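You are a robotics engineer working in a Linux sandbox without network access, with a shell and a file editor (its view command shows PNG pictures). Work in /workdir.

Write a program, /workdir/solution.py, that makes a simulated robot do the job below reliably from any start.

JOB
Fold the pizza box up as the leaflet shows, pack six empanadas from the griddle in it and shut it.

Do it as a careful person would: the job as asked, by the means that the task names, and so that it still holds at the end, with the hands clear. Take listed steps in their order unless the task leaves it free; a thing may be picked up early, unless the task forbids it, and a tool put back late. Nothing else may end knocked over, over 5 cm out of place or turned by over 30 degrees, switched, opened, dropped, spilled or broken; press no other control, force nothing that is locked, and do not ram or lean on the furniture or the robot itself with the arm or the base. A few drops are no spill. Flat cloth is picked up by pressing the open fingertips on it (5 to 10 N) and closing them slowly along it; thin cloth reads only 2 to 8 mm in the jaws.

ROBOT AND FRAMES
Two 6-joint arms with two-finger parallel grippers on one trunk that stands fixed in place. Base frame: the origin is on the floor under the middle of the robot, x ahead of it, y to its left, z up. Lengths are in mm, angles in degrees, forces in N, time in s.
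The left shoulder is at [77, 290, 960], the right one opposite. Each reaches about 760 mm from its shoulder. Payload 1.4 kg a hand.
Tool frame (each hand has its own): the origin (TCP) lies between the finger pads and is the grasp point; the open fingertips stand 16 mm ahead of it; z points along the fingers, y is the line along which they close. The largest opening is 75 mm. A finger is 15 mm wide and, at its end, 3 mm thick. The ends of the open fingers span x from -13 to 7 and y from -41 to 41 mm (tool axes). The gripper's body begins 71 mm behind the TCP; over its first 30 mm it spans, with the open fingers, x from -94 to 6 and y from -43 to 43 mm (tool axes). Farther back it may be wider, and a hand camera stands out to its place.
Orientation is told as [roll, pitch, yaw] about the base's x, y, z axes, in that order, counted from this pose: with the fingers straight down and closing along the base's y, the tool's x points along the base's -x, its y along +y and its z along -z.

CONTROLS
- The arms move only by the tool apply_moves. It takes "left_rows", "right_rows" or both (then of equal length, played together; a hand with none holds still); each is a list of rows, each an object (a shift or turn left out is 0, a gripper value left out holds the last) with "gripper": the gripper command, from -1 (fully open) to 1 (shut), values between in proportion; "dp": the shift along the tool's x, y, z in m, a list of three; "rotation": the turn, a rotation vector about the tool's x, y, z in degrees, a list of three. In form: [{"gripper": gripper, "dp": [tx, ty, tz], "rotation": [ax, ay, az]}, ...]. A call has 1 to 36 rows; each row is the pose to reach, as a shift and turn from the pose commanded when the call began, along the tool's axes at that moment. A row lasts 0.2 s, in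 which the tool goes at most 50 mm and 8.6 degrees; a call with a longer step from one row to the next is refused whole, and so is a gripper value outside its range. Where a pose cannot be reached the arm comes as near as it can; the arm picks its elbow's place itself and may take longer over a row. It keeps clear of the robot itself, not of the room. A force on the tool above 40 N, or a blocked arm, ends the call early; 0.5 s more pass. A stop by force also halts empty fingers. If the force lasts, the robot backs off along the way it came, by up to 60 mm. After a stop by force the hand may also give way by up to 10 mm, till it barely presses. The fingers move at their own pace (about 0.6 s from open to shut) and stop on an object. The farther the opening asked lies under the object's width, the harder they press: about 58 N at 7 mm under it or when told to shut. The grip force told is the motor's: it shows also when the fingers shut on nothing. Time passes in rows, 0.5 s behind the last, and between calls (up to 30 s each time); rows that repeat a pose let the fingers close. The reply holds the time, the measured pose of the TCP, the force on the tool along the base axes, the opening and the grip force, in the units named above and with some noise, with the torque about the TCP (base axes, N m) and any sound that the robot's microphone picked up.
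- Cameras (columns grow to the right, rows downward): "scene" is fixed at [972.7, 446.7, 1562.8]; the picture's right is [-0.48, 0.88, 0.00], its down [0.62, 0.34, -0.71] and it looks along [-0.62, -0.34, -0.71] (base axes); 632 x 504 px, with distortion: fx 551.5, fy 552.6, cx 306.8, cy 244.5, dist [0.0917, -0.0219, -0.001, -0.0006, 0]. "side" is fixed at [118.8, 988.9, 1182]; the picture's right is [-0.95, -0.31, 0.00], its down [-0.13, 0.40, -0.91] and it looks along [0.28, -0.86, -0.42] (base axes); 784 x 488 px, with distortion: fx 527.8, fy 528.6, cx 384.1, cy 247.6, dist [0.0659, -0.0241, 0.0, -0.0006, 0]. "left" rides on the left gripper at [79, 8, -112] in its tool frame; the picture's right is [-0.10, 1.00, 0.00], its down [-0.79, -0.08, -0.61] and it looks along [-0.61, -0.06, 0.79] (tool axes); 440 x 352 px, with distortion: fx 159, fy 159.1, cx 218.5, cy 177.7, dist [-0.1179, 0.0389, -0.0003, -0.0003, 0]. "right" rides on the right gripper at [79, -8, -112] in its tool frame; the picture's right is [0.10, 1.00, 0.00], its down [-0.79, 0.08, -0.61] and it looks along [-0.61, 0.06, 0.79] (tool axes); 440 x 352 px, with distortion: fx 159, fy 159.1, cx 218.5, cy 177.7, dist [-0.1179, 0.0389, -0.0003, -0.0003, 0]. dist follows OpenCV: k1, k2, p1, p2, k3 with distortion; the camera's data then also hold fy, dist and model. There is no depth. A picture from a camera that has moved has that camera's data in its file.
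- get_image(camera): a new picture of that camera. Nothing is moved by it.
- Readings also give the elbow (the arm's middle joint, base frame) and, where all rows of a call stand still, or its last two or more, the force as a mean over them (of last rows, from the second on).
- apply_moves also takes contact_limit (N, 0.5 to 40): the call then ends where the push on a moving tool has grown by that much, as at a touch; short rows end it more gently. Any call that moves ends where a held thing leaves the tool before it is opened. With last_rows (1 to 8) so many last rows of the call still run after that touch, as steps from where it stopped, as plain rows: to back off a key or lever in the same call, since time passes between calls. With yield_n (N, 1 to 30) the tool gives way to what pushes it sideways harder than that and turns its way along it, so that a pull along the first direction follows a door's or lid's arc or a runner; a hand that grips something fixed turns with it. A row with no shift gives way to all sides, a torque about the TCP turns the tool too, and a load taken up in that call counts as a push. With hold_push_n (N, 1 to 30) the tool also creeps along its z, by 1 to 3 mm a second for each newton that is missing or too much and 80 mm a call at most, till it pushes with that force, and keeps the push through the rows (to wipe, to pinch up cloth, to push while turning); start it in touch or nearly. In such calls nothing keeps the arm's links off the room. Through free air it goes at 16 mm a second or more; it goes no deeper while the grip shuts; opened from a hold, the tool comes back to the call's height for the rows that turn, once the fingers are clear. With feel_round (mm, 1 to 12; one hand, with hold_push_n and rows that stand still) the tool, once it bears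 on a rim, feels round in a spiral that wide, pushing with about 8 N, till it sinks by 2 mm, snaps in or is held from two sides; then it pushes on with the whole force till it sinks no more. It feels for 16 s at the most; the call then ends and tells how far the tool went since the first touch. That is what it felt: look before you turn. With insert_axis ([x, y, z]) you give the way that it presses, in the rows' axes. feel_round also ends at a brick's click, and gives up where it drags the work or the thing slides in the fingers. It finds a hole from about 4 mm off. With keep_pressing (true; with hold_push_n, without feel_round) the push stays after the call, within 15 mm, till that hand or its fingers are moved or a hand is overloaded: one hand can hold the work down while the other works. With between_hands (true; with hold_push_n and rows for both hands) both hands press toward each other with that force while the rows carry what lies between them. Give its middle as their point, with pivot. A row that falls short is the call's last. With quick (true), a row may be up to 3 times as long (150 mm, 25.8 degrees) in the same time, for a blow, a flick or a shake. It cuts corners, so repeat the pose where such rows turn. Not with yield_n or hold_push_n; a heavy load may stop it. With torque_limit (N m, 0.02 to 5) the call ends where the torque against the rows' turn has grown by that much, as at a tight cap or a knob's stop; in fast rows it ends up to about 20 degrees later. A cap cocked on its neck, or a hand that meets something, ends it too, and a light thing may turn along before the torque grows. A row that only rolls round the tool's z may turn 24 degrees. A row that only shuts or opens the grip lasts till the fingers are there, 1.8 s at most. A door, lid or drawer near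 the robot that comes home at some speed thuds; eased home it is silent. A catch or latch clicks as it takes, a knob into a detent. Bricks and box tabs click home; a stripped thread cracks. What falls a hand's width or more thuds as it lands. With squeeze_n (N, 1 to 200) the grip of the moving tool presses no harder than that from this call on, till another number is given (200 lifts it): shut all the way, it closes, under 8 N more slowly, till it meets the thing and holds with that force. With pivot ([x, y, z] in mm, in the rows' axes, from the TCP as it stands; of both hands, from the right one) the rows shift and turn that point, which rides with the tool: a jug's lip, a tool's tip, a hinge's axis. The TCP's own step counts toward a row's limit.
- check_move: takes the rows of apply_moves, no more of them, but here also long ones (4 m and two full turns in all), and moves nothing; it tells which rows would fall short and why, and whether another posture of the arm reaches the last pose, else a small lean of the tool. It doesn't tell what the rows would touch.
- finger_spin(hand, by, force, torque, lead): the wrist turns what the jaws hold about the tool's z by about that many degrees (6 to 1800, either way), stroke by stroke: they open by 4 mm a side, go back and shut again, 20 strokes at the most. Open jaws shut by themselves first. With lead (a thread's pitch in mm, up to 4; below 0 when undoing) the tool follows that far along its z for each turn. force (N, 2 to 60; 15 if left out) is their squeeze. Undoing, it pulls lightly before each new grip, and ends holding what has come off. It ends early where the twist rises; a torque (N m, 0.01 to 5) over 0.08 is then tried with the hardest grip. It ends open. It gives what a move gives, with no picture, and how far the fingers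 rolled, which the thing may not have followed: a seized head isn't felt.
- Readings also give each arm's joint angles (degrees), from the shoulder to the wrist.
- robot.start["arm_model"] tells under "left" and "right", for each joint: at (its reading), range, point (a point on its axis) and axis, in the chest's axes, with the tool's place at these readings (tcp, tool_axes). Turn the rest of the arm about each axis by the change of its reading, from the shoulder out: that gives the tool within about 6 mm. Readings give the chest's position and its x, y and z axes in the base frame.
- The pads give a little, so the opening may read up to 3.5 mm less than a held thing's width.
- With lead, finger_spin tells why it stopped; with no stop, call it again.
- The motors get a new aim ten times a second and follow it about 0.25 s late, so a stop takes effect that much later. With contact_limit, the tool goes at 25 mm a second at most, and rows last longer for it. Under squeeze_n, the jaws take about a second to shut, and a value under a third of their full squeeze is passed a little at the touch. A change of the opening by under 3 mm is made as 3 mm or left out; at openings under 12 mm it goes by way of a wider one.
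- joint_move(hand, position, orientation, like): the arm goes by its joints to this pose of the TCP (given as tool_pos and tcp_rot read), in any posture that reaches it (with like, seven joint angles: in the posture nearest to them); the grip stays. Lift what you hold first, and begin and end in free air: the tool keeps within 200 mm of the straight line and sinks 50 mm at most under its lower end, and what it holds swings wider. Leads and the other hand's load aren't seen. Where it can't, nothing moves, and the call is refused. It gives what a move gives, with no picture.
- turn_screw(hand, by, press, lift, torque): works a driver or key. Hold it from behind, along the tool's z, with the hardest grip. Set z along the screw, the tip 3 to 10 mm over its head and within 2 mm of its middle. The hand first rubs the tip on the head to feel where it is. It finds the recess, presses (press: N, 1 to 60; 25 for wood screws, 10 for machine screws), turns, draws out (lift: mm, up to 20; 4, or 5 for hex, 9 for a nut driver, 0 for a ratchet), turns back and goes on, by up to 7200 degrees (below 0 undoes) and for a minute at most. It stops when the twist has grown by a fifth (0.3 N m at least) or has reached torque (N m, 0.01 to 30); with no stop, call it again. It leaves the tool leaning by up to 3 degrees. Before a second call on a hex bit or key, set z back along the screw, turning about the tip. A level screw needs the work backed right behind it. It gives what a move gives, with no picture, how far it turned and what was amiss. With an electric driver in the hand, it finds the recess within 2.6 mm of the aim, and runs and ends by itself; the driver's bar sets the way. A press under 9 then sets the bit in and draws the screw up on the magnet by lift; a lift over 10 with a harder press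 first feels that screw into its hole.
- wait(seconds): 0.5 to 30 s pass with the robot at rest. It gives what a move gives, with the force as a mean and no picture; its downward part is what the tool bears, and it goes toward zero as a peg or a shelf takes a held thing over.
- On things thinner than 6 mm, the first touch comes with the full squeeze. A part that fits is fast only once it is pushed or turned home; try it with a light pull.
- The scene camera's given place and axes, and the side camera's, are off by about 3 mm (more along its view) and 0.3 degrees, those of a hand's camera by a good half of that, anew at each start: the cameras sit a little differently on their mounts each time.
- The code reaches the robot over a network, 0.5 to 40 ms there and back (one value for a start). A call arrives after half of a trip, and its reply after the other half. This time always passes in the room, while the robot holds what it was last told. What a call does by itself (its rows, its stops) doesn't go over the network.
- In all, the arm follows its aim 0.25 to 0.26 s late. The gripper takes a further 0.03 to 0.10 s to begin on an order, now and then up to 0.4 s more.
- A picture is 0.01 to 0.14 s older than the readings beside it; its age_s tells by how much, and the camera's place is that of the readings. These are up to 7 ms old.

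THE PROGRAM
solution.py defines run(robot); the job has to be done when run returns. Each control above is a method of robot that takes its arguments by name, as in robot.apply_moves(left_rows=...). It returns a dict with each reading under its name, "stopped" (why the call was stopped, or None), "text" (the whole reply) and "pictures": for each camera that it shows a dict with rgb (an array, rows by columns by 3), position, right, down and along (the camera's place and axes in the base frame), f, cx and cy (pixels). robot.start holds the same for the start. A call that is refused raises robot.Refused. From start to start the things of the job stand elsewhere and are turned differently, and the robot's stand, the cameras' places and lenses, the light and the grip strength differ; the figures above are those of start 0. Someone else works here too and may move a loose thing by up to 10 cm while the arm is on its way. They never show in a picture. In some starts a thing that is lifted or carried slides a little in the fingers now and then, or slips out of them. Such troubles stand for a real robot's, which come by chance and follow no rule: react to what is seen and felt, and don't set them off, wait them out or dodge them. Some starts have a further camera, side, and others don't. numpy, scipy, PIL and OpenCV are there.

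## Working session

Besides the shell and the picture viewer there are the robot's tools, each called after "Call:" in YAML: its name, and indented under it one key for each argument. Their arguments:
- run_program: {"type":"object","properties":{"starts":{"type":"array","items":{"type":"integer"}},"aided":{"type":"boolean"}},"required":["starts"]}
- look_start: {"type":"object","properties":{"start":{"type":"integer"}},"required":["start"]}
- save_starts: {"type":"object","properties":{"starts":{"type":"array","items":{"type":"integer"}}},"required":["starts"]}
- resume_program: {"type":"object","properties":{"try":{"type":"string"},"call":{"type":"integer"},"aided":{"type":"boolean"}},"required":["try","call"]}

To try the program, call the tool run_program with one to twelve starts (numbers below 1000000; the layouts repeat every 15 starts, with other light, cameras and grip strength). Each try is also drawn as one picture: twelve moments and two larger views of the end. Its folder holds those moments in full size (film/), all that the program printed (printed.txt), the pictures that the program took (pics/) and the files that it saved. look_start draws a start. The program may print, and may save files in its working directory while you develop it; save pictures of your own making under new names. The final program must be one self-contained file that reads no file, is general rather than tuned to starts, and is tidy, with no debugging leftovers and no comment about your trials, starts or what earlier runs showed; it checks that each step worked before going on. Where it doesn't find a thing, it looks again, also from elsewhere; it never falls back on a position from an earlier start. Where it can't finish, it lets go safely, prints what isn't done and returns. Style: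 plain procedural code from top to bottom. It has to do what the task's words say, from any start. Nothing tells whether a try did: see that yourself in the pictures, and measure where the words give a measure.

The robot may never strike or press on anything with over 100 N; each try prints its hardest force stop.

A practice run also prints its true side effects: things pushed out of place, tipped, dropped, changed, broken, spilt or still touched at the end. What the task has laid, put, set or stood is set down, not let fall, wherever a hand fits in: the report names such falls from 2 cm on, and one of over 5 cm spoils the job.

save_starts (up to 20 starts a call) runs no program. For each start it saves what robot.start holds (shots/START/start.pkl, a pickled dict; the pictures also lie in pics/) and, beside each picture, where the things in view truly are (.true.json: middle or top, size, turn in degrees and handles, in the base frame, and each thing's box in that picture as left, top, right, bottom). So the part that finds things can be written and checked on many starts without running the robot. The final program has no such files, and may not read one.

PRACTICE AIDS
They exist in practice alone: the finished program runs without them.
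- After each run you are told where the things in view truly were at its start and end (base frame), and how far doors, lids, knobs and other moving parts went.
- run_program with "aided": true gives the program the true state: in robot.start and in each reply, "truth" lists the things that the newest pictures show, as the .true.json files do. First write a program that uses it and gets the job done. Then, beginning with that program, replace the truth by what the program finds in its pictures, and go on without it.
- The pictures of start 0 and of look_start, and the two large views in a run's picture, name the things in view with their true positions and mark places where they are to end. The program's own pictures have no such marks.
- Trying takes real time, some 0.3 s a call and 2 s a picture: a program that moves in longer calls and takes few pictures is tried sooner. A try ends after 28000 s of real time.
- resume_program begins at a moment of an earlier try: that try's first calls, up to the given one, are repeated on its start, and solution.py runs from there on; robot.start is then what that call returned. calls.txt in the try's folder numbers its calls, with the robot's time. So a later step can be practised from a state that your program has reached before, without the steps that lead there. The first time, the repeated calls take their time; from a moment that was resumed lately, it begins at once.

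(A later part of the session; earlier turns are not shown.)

View /workdir/dev/out/m.png

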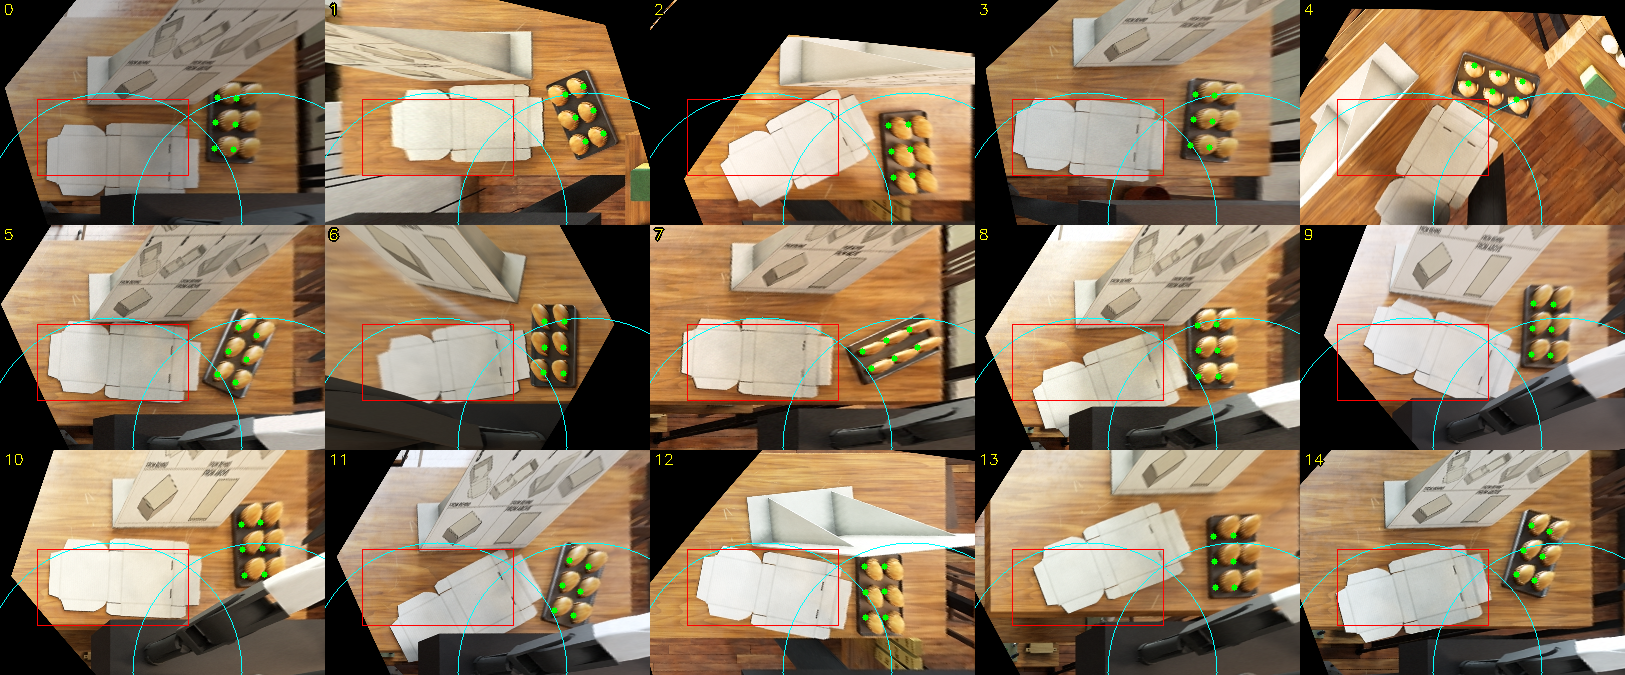

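```bash
cd /workdir; ls runs/053_start6 | head -20; for r in 052 053 056; do echo == $r; grep -v '^: ' runs/${r}_start6/log.txt | cut -c1-150 | head -48; done; cat dev/clear.py
```

```text
all.pkl
calls.txt
film
film.png
log.pkl
log.txt
pics
printed.txt
solution.py
== 052
place [-6.8 55.5  0. ] -6.937287345522606
placed: box=398,194,742/6/0
place [-4.2 16.6  0. ] -6.215635899702656
placed: box=397,202,742/6/0
place [-4.2  8.8  0. ] -5.500411470201907
placed: box=396,205,742/5/0
held: r [ -16 -154    2] F[  4   3 -26] w0/44.4 box=396,204,742/5/0
--- bend right side
bent: l [31 68 24][72 68 23] F[-9  0 -6] w40/1.8 box=394,205,741/6/0 RBE=-2 RS=136 RFE=-2
dwell 9: RBE=-4 RS=137 RFE=-3
rest: box=394,205,742/6/0 RS=81 RBE=-1 RFE=-1
--- bend left side
bent: l [-73  60  27][-32  59  27] F[ 4 -1 -9] w41/2.5 GAP31 box=394,205,741/6/0 LS=137 LFE=-2 LBE=-2
dwell 9: GAP31 LS=138 LFE=-5 LBE=-5
rest: box=394,205,742/6/0 LS=82 LBE=-1 LFE=-1
MARK s2 /052_start6 80
===== right back ear 81.0
in: l [139 137  30] F[-11   0  -1] w0/26.8 
half: l [ 91 132  35] F[-5 -3  1] w0/26.9 box=394,205,745/6/2 RBE=26 FW=2 BW=-4
top: l [82 91 36] F[-3 -3 -1] w0/27.4 box=394,205,743/6/1 RBE=131 FW=0 BW=-1 RS=88
rest: box=394,205,742/6/0 RBE=74 BW=0
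===== left back ear 81.7
in: l [-139  136   28] F[-5 -1  0] w0/27.6 
half: l [-78 125  33] F[ 4 -2 -1] w0/27.5 LBE=53 LS=88
top: l [-80  78  31] F[-3 -3  0] w0/27.3 LBE=139 LS=76
rest: LBE=79
MARK be2 /052_start6 99
held: r [ -72 -193    4] F[  3   1 -19] w0/44.4 box=395,206,742/6/0 RS=81
===== right front ear 81.2
in: l [ 146 -135   33] F[ 1 -1 -2] w0/26.9 
half: l [  87 -127   32] F[-10   4   1] w0/27.0 GAP35 RFE=55 RS=92
top: l [ 82 -74  34] F[-4  2  0] w0/27.4 box=393,207,742/7/0 RFE=140 RS=79
rest: RFE=79 RS=78
MARK rfe2 /052_start6 113
--- crack5 inner wall 18 4 13 33 3 16 0.0
land: l [ -21 -216    0][ -21 -141    2] F[-5  4 -6] w75/0.1 box=394,208,742/7/0
close: l [ -19 -208   -2][ -19 -140    1] F[ -1   4 -20] w68/15.7 box=394,206,742/7/0
crack: l [ -20 -189   22][ -20 -140    2] F[  0   3 -18] w53/0.1 box=395,208,742/7/0 WT=2 IW=-1
dwell: box=396,204,742/7/0
rest: box=395,207,742/7/0
MARK iw2 /052_start6 122
held: l [-2 22  4][-2 96  2] F[  2   0 -20] w74/0.1 box=395,207,741/7/0 LBE=78
===== left front ear 75.5
in: r [-129 -135   29] F[-3 -1 -1] w0/38.5 
half: r [ -89 -132   32] F[3 2 0] w0/39.3 box=396,207,742/7/0 LFE=29 LS=92
top: r [ -82 -115   34] F[ 9 18 -6] w0/39.1 box=396,208,741/7/0 LFE=80
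rest: box=396,209,741/7/0 LFE=44 LS=82
MARK fe2 /052_start6 134
== 053
held: l [-1 20  4][-1 95  2] F[ -2   3 -20] w75/0.1 box=394,208,741/7/0
===== left front ear 75.5
in: r [-150 -137   30] F[ 0  3 -2] w0/41.4 
half: r [ -77 -117   37] F[2 2 0] w0/41.2 LFE=58 LS=87
top: r [-87 -70  34] F[ 0  3 -1] w0/41.4 LFE=152 LS=73
rest: LFE=86
MARK fe3 /053_start6 126
held: r [ -37 -152    4] F[  4   4 -21] w0/42.1 box=394,208,742/7/0
--- hingelift
grip: l [97 62 22][100  62  22] F[-4  0 -2] w4/34.8 box=392,210,742/7/0 WT=1 FW=-1 RS=92
up: l [ 98  35 102][102  35 103] F[-5  0 -3] w4/38.7 box=394,199,799/8/25 WT=15 FW=10 IW=1 RS=90 RFE=80 BW=-3
dw: RS=91
down: l [96 62 22][100  62  23] F[-11   3  -2] w3/33.9 box=392,210,742/8/0 WT=2 FW=-1 RS=92 BW=0
rest: box=392,211,742/8/0 FW=0 RS=81 RFE=79
held: l [-2 22  5][-1 97  2] F[  3  -1 -20] w75/0.1 box=392,211,741/8/0 WT=1
MARK hl /053_start6 142
--- sweep
in: r [ -11 -210    4] F[ 5  6 -5] w0/41.1 
45: r [  -7 -157   79] F[0 1 3] w0/41.9 box=394,213,741/9/0
58/10 e[ 0 12 12] lag[ 1 -1 -1 -2 -2  1]: r [ -10 -136   95] F[0 1 2] w0/41.4 
72/10 e[0 6 8] lag[ 1  0  0 -1 -1  0]: r [ -10 -120  100] F[1 2 0] w0/42.0 box=394,214,741/9/0
88/12 e[-4  2 -2] lag[1 0 0 1 0 0]: r [ -14 -108   83][-14 -98  93] F[3 3 0] w15/0.0 
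92/30 e[-11  -4 -17] lag[1 1 0 2 0 0]: r [ -22 -106   53][-21 -84  74] F[3 3 0] w30/0.0 
92/50 e[ -9 -13 -21] lag[0 1 0 3 1 0]: r [ -21 -114   35][-19 -82  61] F[ 4  5 -2] w42/0.1 
91/70 e[ -8 -18 -22] lag[ 0  1  0  3  2 -1]: r [ -20 -120   22][-18 -80  48] F[ 9  8 -2] w48/0.0 
90/90 e[ -3 -19 -19] lag[ 0  1  0  3  2 -1]: r [ -15 -121   16][-13 -78  37] F[ 4  5 -1] w48/0.0 
MARK roll /053_start6 161
phi105 e[ -8  -6 -15] lag[0 1 0 2 0 0]: r [ -19 -110   17][-18 -69  33] F[ 4  3 -1] w44/0.1 
phi120 e[-7  2 -7] lag[ 0  1  0  0 -1  0]: r [ -16 -102   20][-17 -64  33] F[ 4  5 -1] w40/0.2 
phi135 e[-1 13  3] lag[ 1  1 -1 -2 -2  0]: r [-11 -89  27][-11 -56  36] F[ 3  4 -1] w34/0.0 
phi150 e[ 5 23 11] lag[ 1  0 -1 -3 -2  1]: r [ -5 -80  33][ -5 -52  38] F[2 3 0] w28/0.1 
phi165 e[10 23 19] lag[ 0 -1 -1 -3 -1  1]: r [  0 -80  39][  0 -61  41] F[ 8 10  0] w20/0.0 
shut: r [-16 -95  16] F[-2 -3 -1] w0/44.8 
open: r [ -12 -122   15][-12 -82  15] F[-1 -1  2] w40/0.1 
rest: 
== 056
held: r [ -13 -128    3] F[  0   0 -16] w0/41.7 box=394,209,741/7/0
nudged: l [-104   61   38] F[ 6 -1 -2] w0/44.9 GAP26 box=395,209,742/6/0 LS=92
rest: LS=82
--- hingelift
grip: l [101  60  20] F[ 6 -2  0] w2/25.3 RS=91
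up: l [95 41 92][98 41 93] F[ 15 -13   7] w4/24.9 GAP31 box=391,201,788/8/25 FW=23 WT=2 RS=89 RFE=81 BW=-3
dw: GAP30 RFE=82
down: l [98 56 47] F[-3  0  1] w2/22.5 box=393,208,759/7/10 FW=10 WT=1 RS=91 RFE=81
pressed: l [98 57 19] F[  6  -1 -20] w2/58.0 box=394,206,741/6/0 FW=8 RFE=79 BW=0
MARK hl /056_start6 142
--- sweep
in: r [  -9 -205    5] F[ 1  3 -3] w0/41.6 
45: r [  -9 -172   64] F[4 5 3] w0/41.6 box=393,207,742/6/0 IW=9 WT=10 RS=90 FW=35 RFE=86
58/10 e[1 3 2] lag[ 1 -1 -1 -2 -2  1]: r [  -9 -145   85] F[0 3 4] w0/41.5 box=393,207,741/6/0 IW=7 WT=8 FW=58 RFE=88
72/10 e[0 1 0] lag[ 1  0 -1 -1 -2  1]: r [ -10 -126   92] F[-1  2  2] w0/41.4 IW=6 WT=7 FW=72 RFE=89
88/12 e[-3  2  6] lag[ 1  0  0  0 -1  1]: r [ -12 -108   90][-13 -97 101] F[ 4  6 -1] w15/0.0 FW=90 LFE=90 RFE=90
90/30 e[-3 -2  0] lag[ 1  1  0  1 -1  0]: r [ -13 -107   71][-13 -85  92] F[ 4  7 -5] w30/0.0 IW=13 WT=17 FW=91 LFE=92
90/50 e[-3 -2  1] lag[1 2 0 3 0 0]: r [ -13 -104   55][-13 -73  83] F[ 6  9 -7] w42/0.2 WT=37 LFE=94 RFE=91
90/70 e[-1 -3  2] lag[ 1  3  1  4  1 -1]: r [ -11 -105   45][-11 -65  73] F[  4   7 -10] w48/2.7 WT=54 LFE=98
90/90 e[ 0 -5 -9] lag[ 0  3  1  4  2 -1]: r [ -11 -106   24][-10 -64  47] F[ 2  3 -7] w48/0.9 WT=92 FW=90 LFE=95 RFE=90 LS=90
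MARK roll /056_start6 168
phi105 e[ 0 -3 -6] lag[ 0  3  1  4  1 -1]: r [ -11 -107   24][-10 -66  42] F[ 9 10 -7] w44/1.2 WT=98 IW=15 RS=91 LFE=92
phi120 e[-2  0 -8] lag[1 3 1 4 0 0]: r [ -12 -104   20][-12 -66  31] F[ 2  3 -6] w40/0.7 IW=33 WT=97 LFE=91
phi135 e[-3  1 -6] lag[ 1  3  1  2 -2  0]: r [ -13 -103   19][-13 -69  26] F[ 5  8 -5] w34/2.1 GAP38 IW=42 WT=98
phi150 e[-2  0 -4] lag[ 1  2  0 -1 -3  0]: r [ -12 -101   20][-12 -75  23] F[ 7 12 -4] w26/3.2 GAP31 IW=56 LFE=90
phi165 e[-1  4  0] lag[ 1  1 -1 -2 -3  1]: r [ -12 -101   22][-11 -79  22] F[-1  4 -3] w22/15.7 GAP24 IW=62 WT=97
shut: r [ -11 -102   22][-11 -84  22] F[-6 -5 -3] w18/47.7 GAP26 box=393,208,741/6/0 IW=81 FW=89 WT=84
open: r [  -8 -113   23][ -8 -73  24] F[-7 -9 -1] w40/0.2 GAP26 IW=64 FW=88 LFE=89
rest: GAP38 IW=40 WT=56 FW=52 LFE=86 RFE=88
from base import *
import re
from scipy.optimize import least_squares
HP=np.array([[-80,30,-75],[-80,-30,-75],[-5,30,-80],[-5,-30,-80],[-44,0,-120],[-44,0,-166],[79,0,-112],[30,0,-130],[-10,0,-10],[-35,0,-45.]]); HI_=[0,0,0,0,1,1,2,3,4,4]
def balls(h,p,R):
    p,R,sh,el,wr,W,A,Bm=fk(h,ik(h,p,R),True)
    return np.r_[p+HP@R.T,[W+70*Bm[:,0],W+35*Bm[:,0],wr],[wr+(el-wr)*s for s in(.2,.4,.6,.8,1)]]
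KIND=np.array(HI_+[5,5,6]+[7]*5)
RAD=np.array([25,45,25,12,25,40,45,40.])
def gap(a,b,r=RAD): r=r[KIND]; return (np.linalg.norm(a[...,:,None,:]-b[...,None,:,:],axis=-1)-r[:,None]-r).min((-1,-2))
def shelf(P,r=RAD,y=(155,855,790)):
    d=np.stack([P[...,0]-y[0],P[...,2]-y[1],y[2]-P[...,2],abs(P[...,1])-440],-1)
    return (np.linalg.norm(np.maximum(d,0),axis=-1)+np.minimum(d.max(-1),0)-r[KIND]).min(-1)
if __name__=='__main__':
    O=pickle.load(open('../runs/035_start6/chk.pkl','rb')); A=[];Sh=[];SN=[]
    for W,t in O:
        m=[(int(k),w) for k,w in re.findall(r'\(row (\d+): ([^;]*);',t)]
        k,w=min(m) if m else (32,'')
        if k==1: continue
        mid=lambda h:balls(h,(W[h][k-2][0]+W[h][min(k-1,30)][0])/2,W[h][0][1])
        if len(W)==2:
            if 'other arm' in w: A.append([mid('left'),mid('right')])
        else: (Sh if 'body' in w else SN).append(mid('left'))
    A,Sh,SN=map(np.array,(A,Sh,SN))
    res=lambda z: np.r_[gap(A[:,0],A[:,1],z[:8]),shelf(Sh,z[:8],z[8:]),np.minimum(shelf(SN,z[:8],z[8:]),0),(z-np.r_[RAD,155,855,790])*.1]
    z=least_squares(res,np.r_[RAD,155,855,790],loss='soft_l1',f_scale=4).x
    print(z.round(),np.percentile(gap(A[:,0],A[:,1],z[:8]),[2,16,50,84,98]),np.percentile(shelf(Sh,z[:8],z[8:]),[2,16,50,84,98]))
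```

```bash
cd /workdir; ls; wc -l dev/*.py
```

```text
dev
dry
lg
pics
runs
shots
solution.py
start0
  117 dev/base.py
   28 dev/cal6.py
   30 dev/calfit.py
   27 dev/clear.py
   99 dev/ex.py
   75 dev/f2.py
  186 dev/f3.py
  102 dev/f4.py
  186 dev/fold.py
   15 dev/fric.py
  215 dev/front.py
   47 dev/geo.py
   10 dev/k2.py
   20 dev/kfit.py
   15 dev/lag.py
   48 dev/model.py
   17 dev/mont.py
   59 dev/pnp.py
   16 dev/t.py
    6 dev/tipv.py
   18 dev/top.py
 1336 total
```

```bash
cd /workdir; cat dev/base.py dev/ex.py
```

```text
import numpy as np, pickle
from scipy.spatial.transform import Rotation as Rot
np.set_printoptions(precision=1,suppress=True,linewidth=200)
R0=np.diag([-1.,1,-1])
def rpy2R(r): return Rot.from_euler('xyz',r,degrees=True).as_matrix()@R0
def R2rpy(R): return Rot.from_matrix(R@R0.T).as_euler('xyz',degrees=True)
def rx(a): a=np.radians(a);c,s=np.cos(a),np.sin(a);return np.array([[1,0,0],[0,c,-s],[0,s,c]])
def ry(a): a=np.radians(a);c,s=np.cos(a),np.sin(a);return np.array([[c,0,s],[0,1,0],[-s,0,c]])
def rz(a): a=np.radians(a);c,s=np.cos(a),np.sin(a);return np.array([[c,-s,0],[s,c,0],[0,0,1]])
SG={'left':-1,'right':1}
LO=np.array([-148,-88,2,-88,2,-118.]);HI=np.array([173,118,175,88,178,118.])
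def fk(h,q,full=False):
    m=SG[h]; A=rz(m*q[0]); sh=np.array([60,-300*m,960.])+A@[20,0,0]
    el=sh+A@ry(q[1])@[0,0,264]; wr=el+A@ry(q[1]+q[2]-13.75)@[0,0,252.2]
    B=A@ry(q[1]+q[2]+q[3]); W=wr+B@[0,0,74]
    R=B@rx(m*(q[4]-90))@rz(m*q[5]); p=W+R@[44,0,166.3]
    return (p,R,sh,el,wr,W,A,B) if full else (p,R)
def ik(h,p,R):
    m=SG[h]; W=p-R@[44,0,166.3]; d=W-[60,-300*m,960.]
    az=np.degrees(np.arctan2(d[1],d[0])); L=rz(-az)@R
    z=L[:,2]; b=-np.degrees(np.arcsin(np.clip(z[1],-1,1))); a=np.degrees(np.arctan2(z[0],z[2]))%360
    M=(ry(a)@rx(b)).T@L; c=np.degrees(np.arctan2(M[1,0],M[0,0]))
    r=np.hypot(d[0],d[1])-20-74*np.sin(np.radians(a)); zz=d[2]-74*np.cos(np.radians(a))
    D=np.hypot(r,zz); ce=(D*D-264**2-252.2**2)/(2*264*252.2)
    ce=min(ce,1)
    e=np.arccos(max(ce,-1)); q2=np.degrees(np.arctan2(r,zz)-np.arctan2(252.2*np.sin(e),264+252.2*np.cos(e)))
    q3=np.degrees(e)+13.75
    return np.array([m*az,q2,q3,a-q2-q3,90+m*b,m*c])
def margin(h,p,R):
    q=ik(h,np.array(p,float),R)
    if q is None: return -99
    return min((q-LO).min(),(HI-q).min(),q[2]-25)
def joints(r,h): return np.array(r[h+'_joint angles'])[[0,1,3,4,5,6]]
def pose(r,h): return np.array(r[h+'_tool_pos']),rpy2R(r[h+'_tcp_rot'])
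cmd={};S={}
def init(robot):
    S['robot']=robot; S['r']=robot.start; S['log']=[]
    for h in('left','right'): cmd[h]=pose(robot.start,h)
def rows_for(h,way,step,turn):
    p0,Ra=cmd[h]; out=[]; pa,Rl=p0,Ra
    for w in way:
        p,R=np.array(w[0],float),w[1]; g=w[2] if len(w)>2 else None
        rv=Rot.from_matrix(Rl.T@R).as_rotvec()
        n=int(max(1,np.ceil(np.linalg.norm(p-pa)/step),np.ceil(np.degrees(np.linalg.norm(rv))/turn)))
        for i in range(1,n+1):
            out.append((pa+(p-pa)*i/n,Rl@Rot.from_rotvec(rv*i/n).as_matrix(),g))
        pa,Rl=p,R
    return out
def play(ways,step=30,turn=7,quiet=False,per=36,**kw):
    seq={h:rows_for(h,w,step,turn) for h,w in ways.items()}
    n=max(len(s) for s in seq.values())
    for s in seq.values(): s+= [s[-1]]*(n-len(s))
    for k in range(0,n,per):
        arg={}
        for h,s in seq.items():
            p0,Ra=cmd[h]; rows=[]
            for p,R,g in s[k:k+per]:
                row=dict(dp=(Ra.T@(p-p0)/1000).tolist(),rotation=Rot.from_matrix(Ra.T@R).as_rotvec(degrees=True).tolist())
                if g is not None: row['gripper']=float(g)
                rows.append(row)
            arg[h+'_rows']=rows; cmd[h]=s[k:k+per][-1][:2]
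        r=S['r']=S['robot'].apply_moves(**arg,**kw)
        if r['stopped'] or 'out of reach' in r['text']:
            for h in seq: cmd[h]=pose(r,h)
            break
    S.setdefault('all',[]).append((dict(cmd),{k:v for k,v in r.items() if k not in('pictures',)}))
    if not quiet:
        for h in seq:
            p,R=pose(r,h)
            print(h[0],'cmd',cmd[h][0],'err',p-cmd[h][0],np.degrees(Rot.from_matrix(R@cmd[h][1].T).as_rotvec()),'F',r[h+'_wrist_force'],'w',r[h+'_gripper_width'],r[h+'_grasp_force'],[l for l in r['text'].split('\n') if 'sound' in l or 'hear' in l])
    return r
def go(h,p,R,g=None,**kw): return play({h:[(p,R,g)]},**kw)
def snap(c,tag=''):
    r=S['robot'].get_image(camera=c)
    S['log'].append(dict(tag=tag,cam=c,pic=r['pictures'][c],r={k:v for k,v in S['r'].items() if k!='pictures'},truth=r.get('truth'),cmd=dict(cmd)))
    return r['pictures'][c]
def save(): pickle.dump(S['log'],open('log.pkl','wb')); pickle.dump(S.get('all'),open('all.pkl','wb'))
KP=np.array([80,80,80,10,10,10.])
def jac(h,q):
    p,R,sh,el,wr,W,A,Bm=fk(h,q,True); m=SG[h]
    ax=[(np.array([60,-300*m,960.]),m*np.array([0,0,1.])),(sh,A[:,1]),(el,A[:,1]),(wr,A[:,1]),(W,m*Bm[:,0]),(W,m*R[:,2])]
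    return np.array([np.r_[np.cross(a,(p-o)/1000),a] for o,a in ax]).T
def loaded(h,p,R,F,M):
    q=ik(h,p,R); d=np.degrees(jac(h,q).T@np.r_[F,M]/KP); return fk(h,q+d*min(1,11/max(abs(d).max(),1e-6)))
def wrench(h):
    q=ik(h,*pose(S['r'],h)); return np.linalg.solve(jac(h,q).T,KP*np.radians(ik(h,*cmd[h])-q))
import re
def play(ways,step=30,turn=7,quiet=False,per=36,kappa=.7,**kw):
    seq={h:rows_for(h,w,step,turn) for h,w in ways.items()}
    n=max(len(s) for s in seq.values())
    for s in seq.values(): s+= [s[-1]]*(n-len(s))
    k=0; tries=0
    while k<n:
        arg={}; m=min(per,n-k); lead=0
        for h,s in seq.items(): lead=max(lead,len(rows_for(h,s[k:k+1],45,8)))
        m=min(m,37-lead)
        for h,s in seq.items():
            p0,Ra=cmd[h]; rows=[]; p1,R1,g1=s[k]; rv=Rot.from_matrix(Ra.T@R1).as_rotvec()
            for p,R,g in [(p0+(p1-p0)*i/lead,Ra@Rot.from_rotvec(rv*i/lead).as_matrix(),g1) for i in range(1,lead)]+s[k:k+m]:
                row=dict(dp=(Ra.T@(p-p0)/1000).tolist(),rotation=Rot.from_matrix(Ra.T@R).as_rotvec(degrees=True).tolist())
                if g is not None: row['gripper']=float(g)
                rows.append(row)
            arg[h+'_rows']=rows; cmd[h]=s[k+m-1][:2]
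        r=S['r']=S['robot'].apply_moves(**arg,**kw)
        if r['stopped'] and 'left the tool' in r['stopped'] and tries<8 and S.get('goon',1):
            tries+=1; j=max(0,int(re.search(r'row (\d+)',r['stopped']).group(1))-lead); print('   (left the tool, row %d)'%(k+j))
            for h in cmd:
                if h not in seq: seq[h]=[(*cmd[h],None)]*n
                F=FF.get(h) if h in ways else None; cmd[h]=pose(r,h) if F is None else loaded(h,*pose(r,h),kappa*F[0],kappa*F[1])
            k+=j; continue
        if r['stopped'] or 'out of reach' in r['text']:
            for h in (cmd if r['stopped'] else seq): cmd[h]=pose(r,h)
            break
        k+=m
    S.setdefault('all',[]).append((dict(cmd),{k:v for k,v in r.items() if k not in('pictures',)}))
    return r
FF={}
import sys
from cal6 import *
import base,clear
from geo import boxpose
LOG=open('log.txt','w',buffering=1)
import builtins
def plog(*a): builtins.print(*a,file=LOG)
base.print=plog
B={}
class Far(Exception): pass
SHORT={'left side':'LS','right side':'RS','left front ear':'LFE','right front ear':'RFE','left back ear':'LBE','right back ear':'RBE','front wall':'FW','wall top':'WT','inner wall':'IW','back wall':'BW','lid':'LID','left lid wing':'LW','right lid wing':'RW'}
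def state(tag=''):
    T=S['r']['truth']; b=[t for t in T if t['name']=='pizza box']
    plog('  >',tag,'t',S['r']['clock'],(b[0]['centre'],b[0]['yaw'],b[0]['tilt']) if b else None,' '.join('%s=%.0f'%(SHORT.get(t['name'][10:],t['name'][10:]),t['now']) for t in T if 'now' in t))
def setbox(c=None,yaw=None):
    if c is None:
        T={t['name']:t for t in S['r']['truth']}; P=[];Q=[]
        for n,uv in(('',(0,0)),(' left side',(-101.5,0)),(' right side',(101.5,0)),(' front wall',(0,-101.5)),(' back wall',(0,101.5))):
            t=T.get('pizza box'+n)
            if t: P.append(uv);Q.append(t.get('pivot',t['centre'])[:2])
        if T.get('pizza box back wall',{'now':0})['now']<1 and T.get('pizza box lid',{'now':0})['now']<1:
            for n,uv in((' lid',(0,154)),(' lid flap',(0,346))):
                t=T.get('pizza box'+n)
                if t: P.append(uv);Q.append(t['pivot'][:2])
        if len(P)<2: plog('nobox'); return
        P=np.array(P,float)@[1,1j];Q=np.array(Q)@[1,1j]; a=np.angle(((Q-Q.mean())*np.conj(P-P.mean())).sum())
        if abs(P-P.mean()).max()<60 and 'pizza box' in T: a=np.radians(T['pizza box']['yaw'])
        z=Q.mean()-P.mean()*np.exp(1j*a); c=[z.real,z.imag]; yaw=np.degrees(a)
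    B['c']=np.array([c[0],c[1],740.]);B['R']=rz(yaw)
def ori(psi,roll=0,pitch=0): return rz(psi)@rx(roll)@ry(pitch)@R0
def W(h,tip,R,w=None,f=0,g=None,F=None,F2=None):
    "tip: box coords of pad tip of finger f (+1/-1, 0 middle) at opening w"
    Rw=B['R']@R; p=B['c']+B['R']@np.array(tip,float)-Rw@[0,f*(w or 0)/2,16]
    a,A=reading(h,p,Rw)
    if margin(h,a,A)<0: plog('MARGIN',h,np.round(tip),ik(h,a,A)); raise Far()
    FF[h]=None
    if F is not None:
        Fa=B['R']@np.array(F,float); Fb=B['R']@np.array(F2 if F2 is not None else [0,0,0],float)
        FF[h]=(Fa+Fb,(np.cross(Rw@[0,f*(w or 0)/2,16],Fa)+np.cross(Rw@[0,-f*(w or 0)/2,16],Fb))/1000); a,A=loaded(h,a,A,*FF[h])
    if margin(h,a,A)<0: plog('MARGIN',h,np.round(tip),ik(h,a,A)); raise Far()
    return a,A,(g if g is not None else None if w is None else 1-w/37.5)
def tips(h):
    p,R=true(h); w=S['r'][h+'_gripper_width']
    plog('    tips',h[0],*[(p+R@[0,f*w/2,16]-B['c'])@B['R'] for f in(-1,1)])
def mv(h,*ws,tag=None,**kw):
    r=play({h:[W(h,*w) for w in ws]},quiet=True,**kw); brief([h],tag); chk(r); return r
def mv2(wl,wr,tag='',**kw):
    r=play({'left':[W('left',*w) for w in wl],'right':[W('right',*w) for w in wr]},quiet=True,**kw); brief(['left','right'],tag); chk(r); return r
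PREV={}
def chk(r):
    if 'out of reach' in r['text'] or (r['stopped'] and 'left the tool' not in r['stopped']): raise Far()
def brief(hs,tag=''):
    r=S['r']; s=str(tag)+': '
    for h in hs:
        p,R=true(h); w=r[h+'_gripper_width']; t=[(p+R@[0,f*w/2,16]-B['c'])@B['R'] for f in(-1,1)]
        s+='%s %s%s F%s w%.0f/%.1f '%(h[0],t[0].round().astype(int),t[1].round().astype(int) if w>3 else '',(wrench(h)[:3]@B['R']).round().astype(int),w,r[h+'_grasp_force'])
    g=clear.gap(*[clear.balls(h,*pose(r,h)) for h in('left','right')])
    if g<40: s+='GAP%.0f '%g
    now={}; angle('')
    for t in r['truth']:
        if t['name']=='pizza box': now['box']='%.0f,%.0f,%.0f/%.0f/%.0f'%(*t['centre'],t['yaw'],t['tilt'])
        if 'now' in t: now[SHORT.get(t['name'][10:],t['name'][10:])]=int(round(t['now']))
    if r['stopped'] or 'out of reach' in r['text']: tag=tag or ''
    if tag is None: return
    s+=' '.join('%s=%s'%(k,v) for k,v in now.items() if PREV.get(k,0)!=v); PREV.update(now)
    if tag!=None: plog(s,*[l.replace('approached as far as the arm can','')[:130] for l in r['text'].split('\n') if l and not l.startswith(('stops so far','clock','left_','right_','chest','left joints','right joints'))])
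def wait(t,tag=None):
    S['r']=S['robot'].wait(seconds=t); brief([],tag)
def boxnow():
    b=[t for t in S['r']['truth'] if t['name']=='pizza box'][0]; return (np.array(b['centre'])-B['c'])@B['R']
def drag(h,at,d,psi=0,z=-3):
    at=np.array(at,float); d=np.array(d,float); R=ori(psi)
    mv(h,([*at,100],R,75),([*at,12],R,75)); mv(h,([*at,z],R,75),step=4)
    c=at.copy()
    for i in range(8):
        e=d-boxnow()[:2]
        if np.linalg.norm(e)<2.5: break
        c=c+e; mv(h,([*c,z],R,75),step=10)
    p,_=true(h); t=(p-B['c'])@B['R']
    mv(h,([t[0],t[1],z],R,75)); mv(h,([t[0],t[1],100],R,75)); snap(h); wait(.5); setbox()
ANG={}
def angle(name):
    for t in S['r']['truth']:
        if 'now' in t: ANG[t['name'][10:]]=t['now']
    return ANG.get(name,0)
class Counted:
    def __init__(s,r,n=0): s.r=r; s.n=n; s.start=r.start; s.Refused=r.Refused
    def __getattr__(s,k):
        def f(**a): s.n+=1; return getattr(s.r,k)(**a)
        return f
HOLD={}
def begin(robot,name=None):
    init(Counted(robot))
    if name is None: setbox(); return
    d=pickle.load(open('/workdir/dev/marks/%s.pkl'%name,'rb')); S['robot'].n=d['n']
    for a,b in zip((cmd,B,HOLD,ANG,PREV),d['s']): a.update(b)
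def mark(name):
    import os
    plog('MARK',name,os.getcwd()[-11:],S['robot'].n); pickle.dump(dict(n=S['robot'].n,s=(cmd,B,HOLD,ANG,PREV)),open('/workdir/dev/marks/%s.pkl'%name,'wb'))
```

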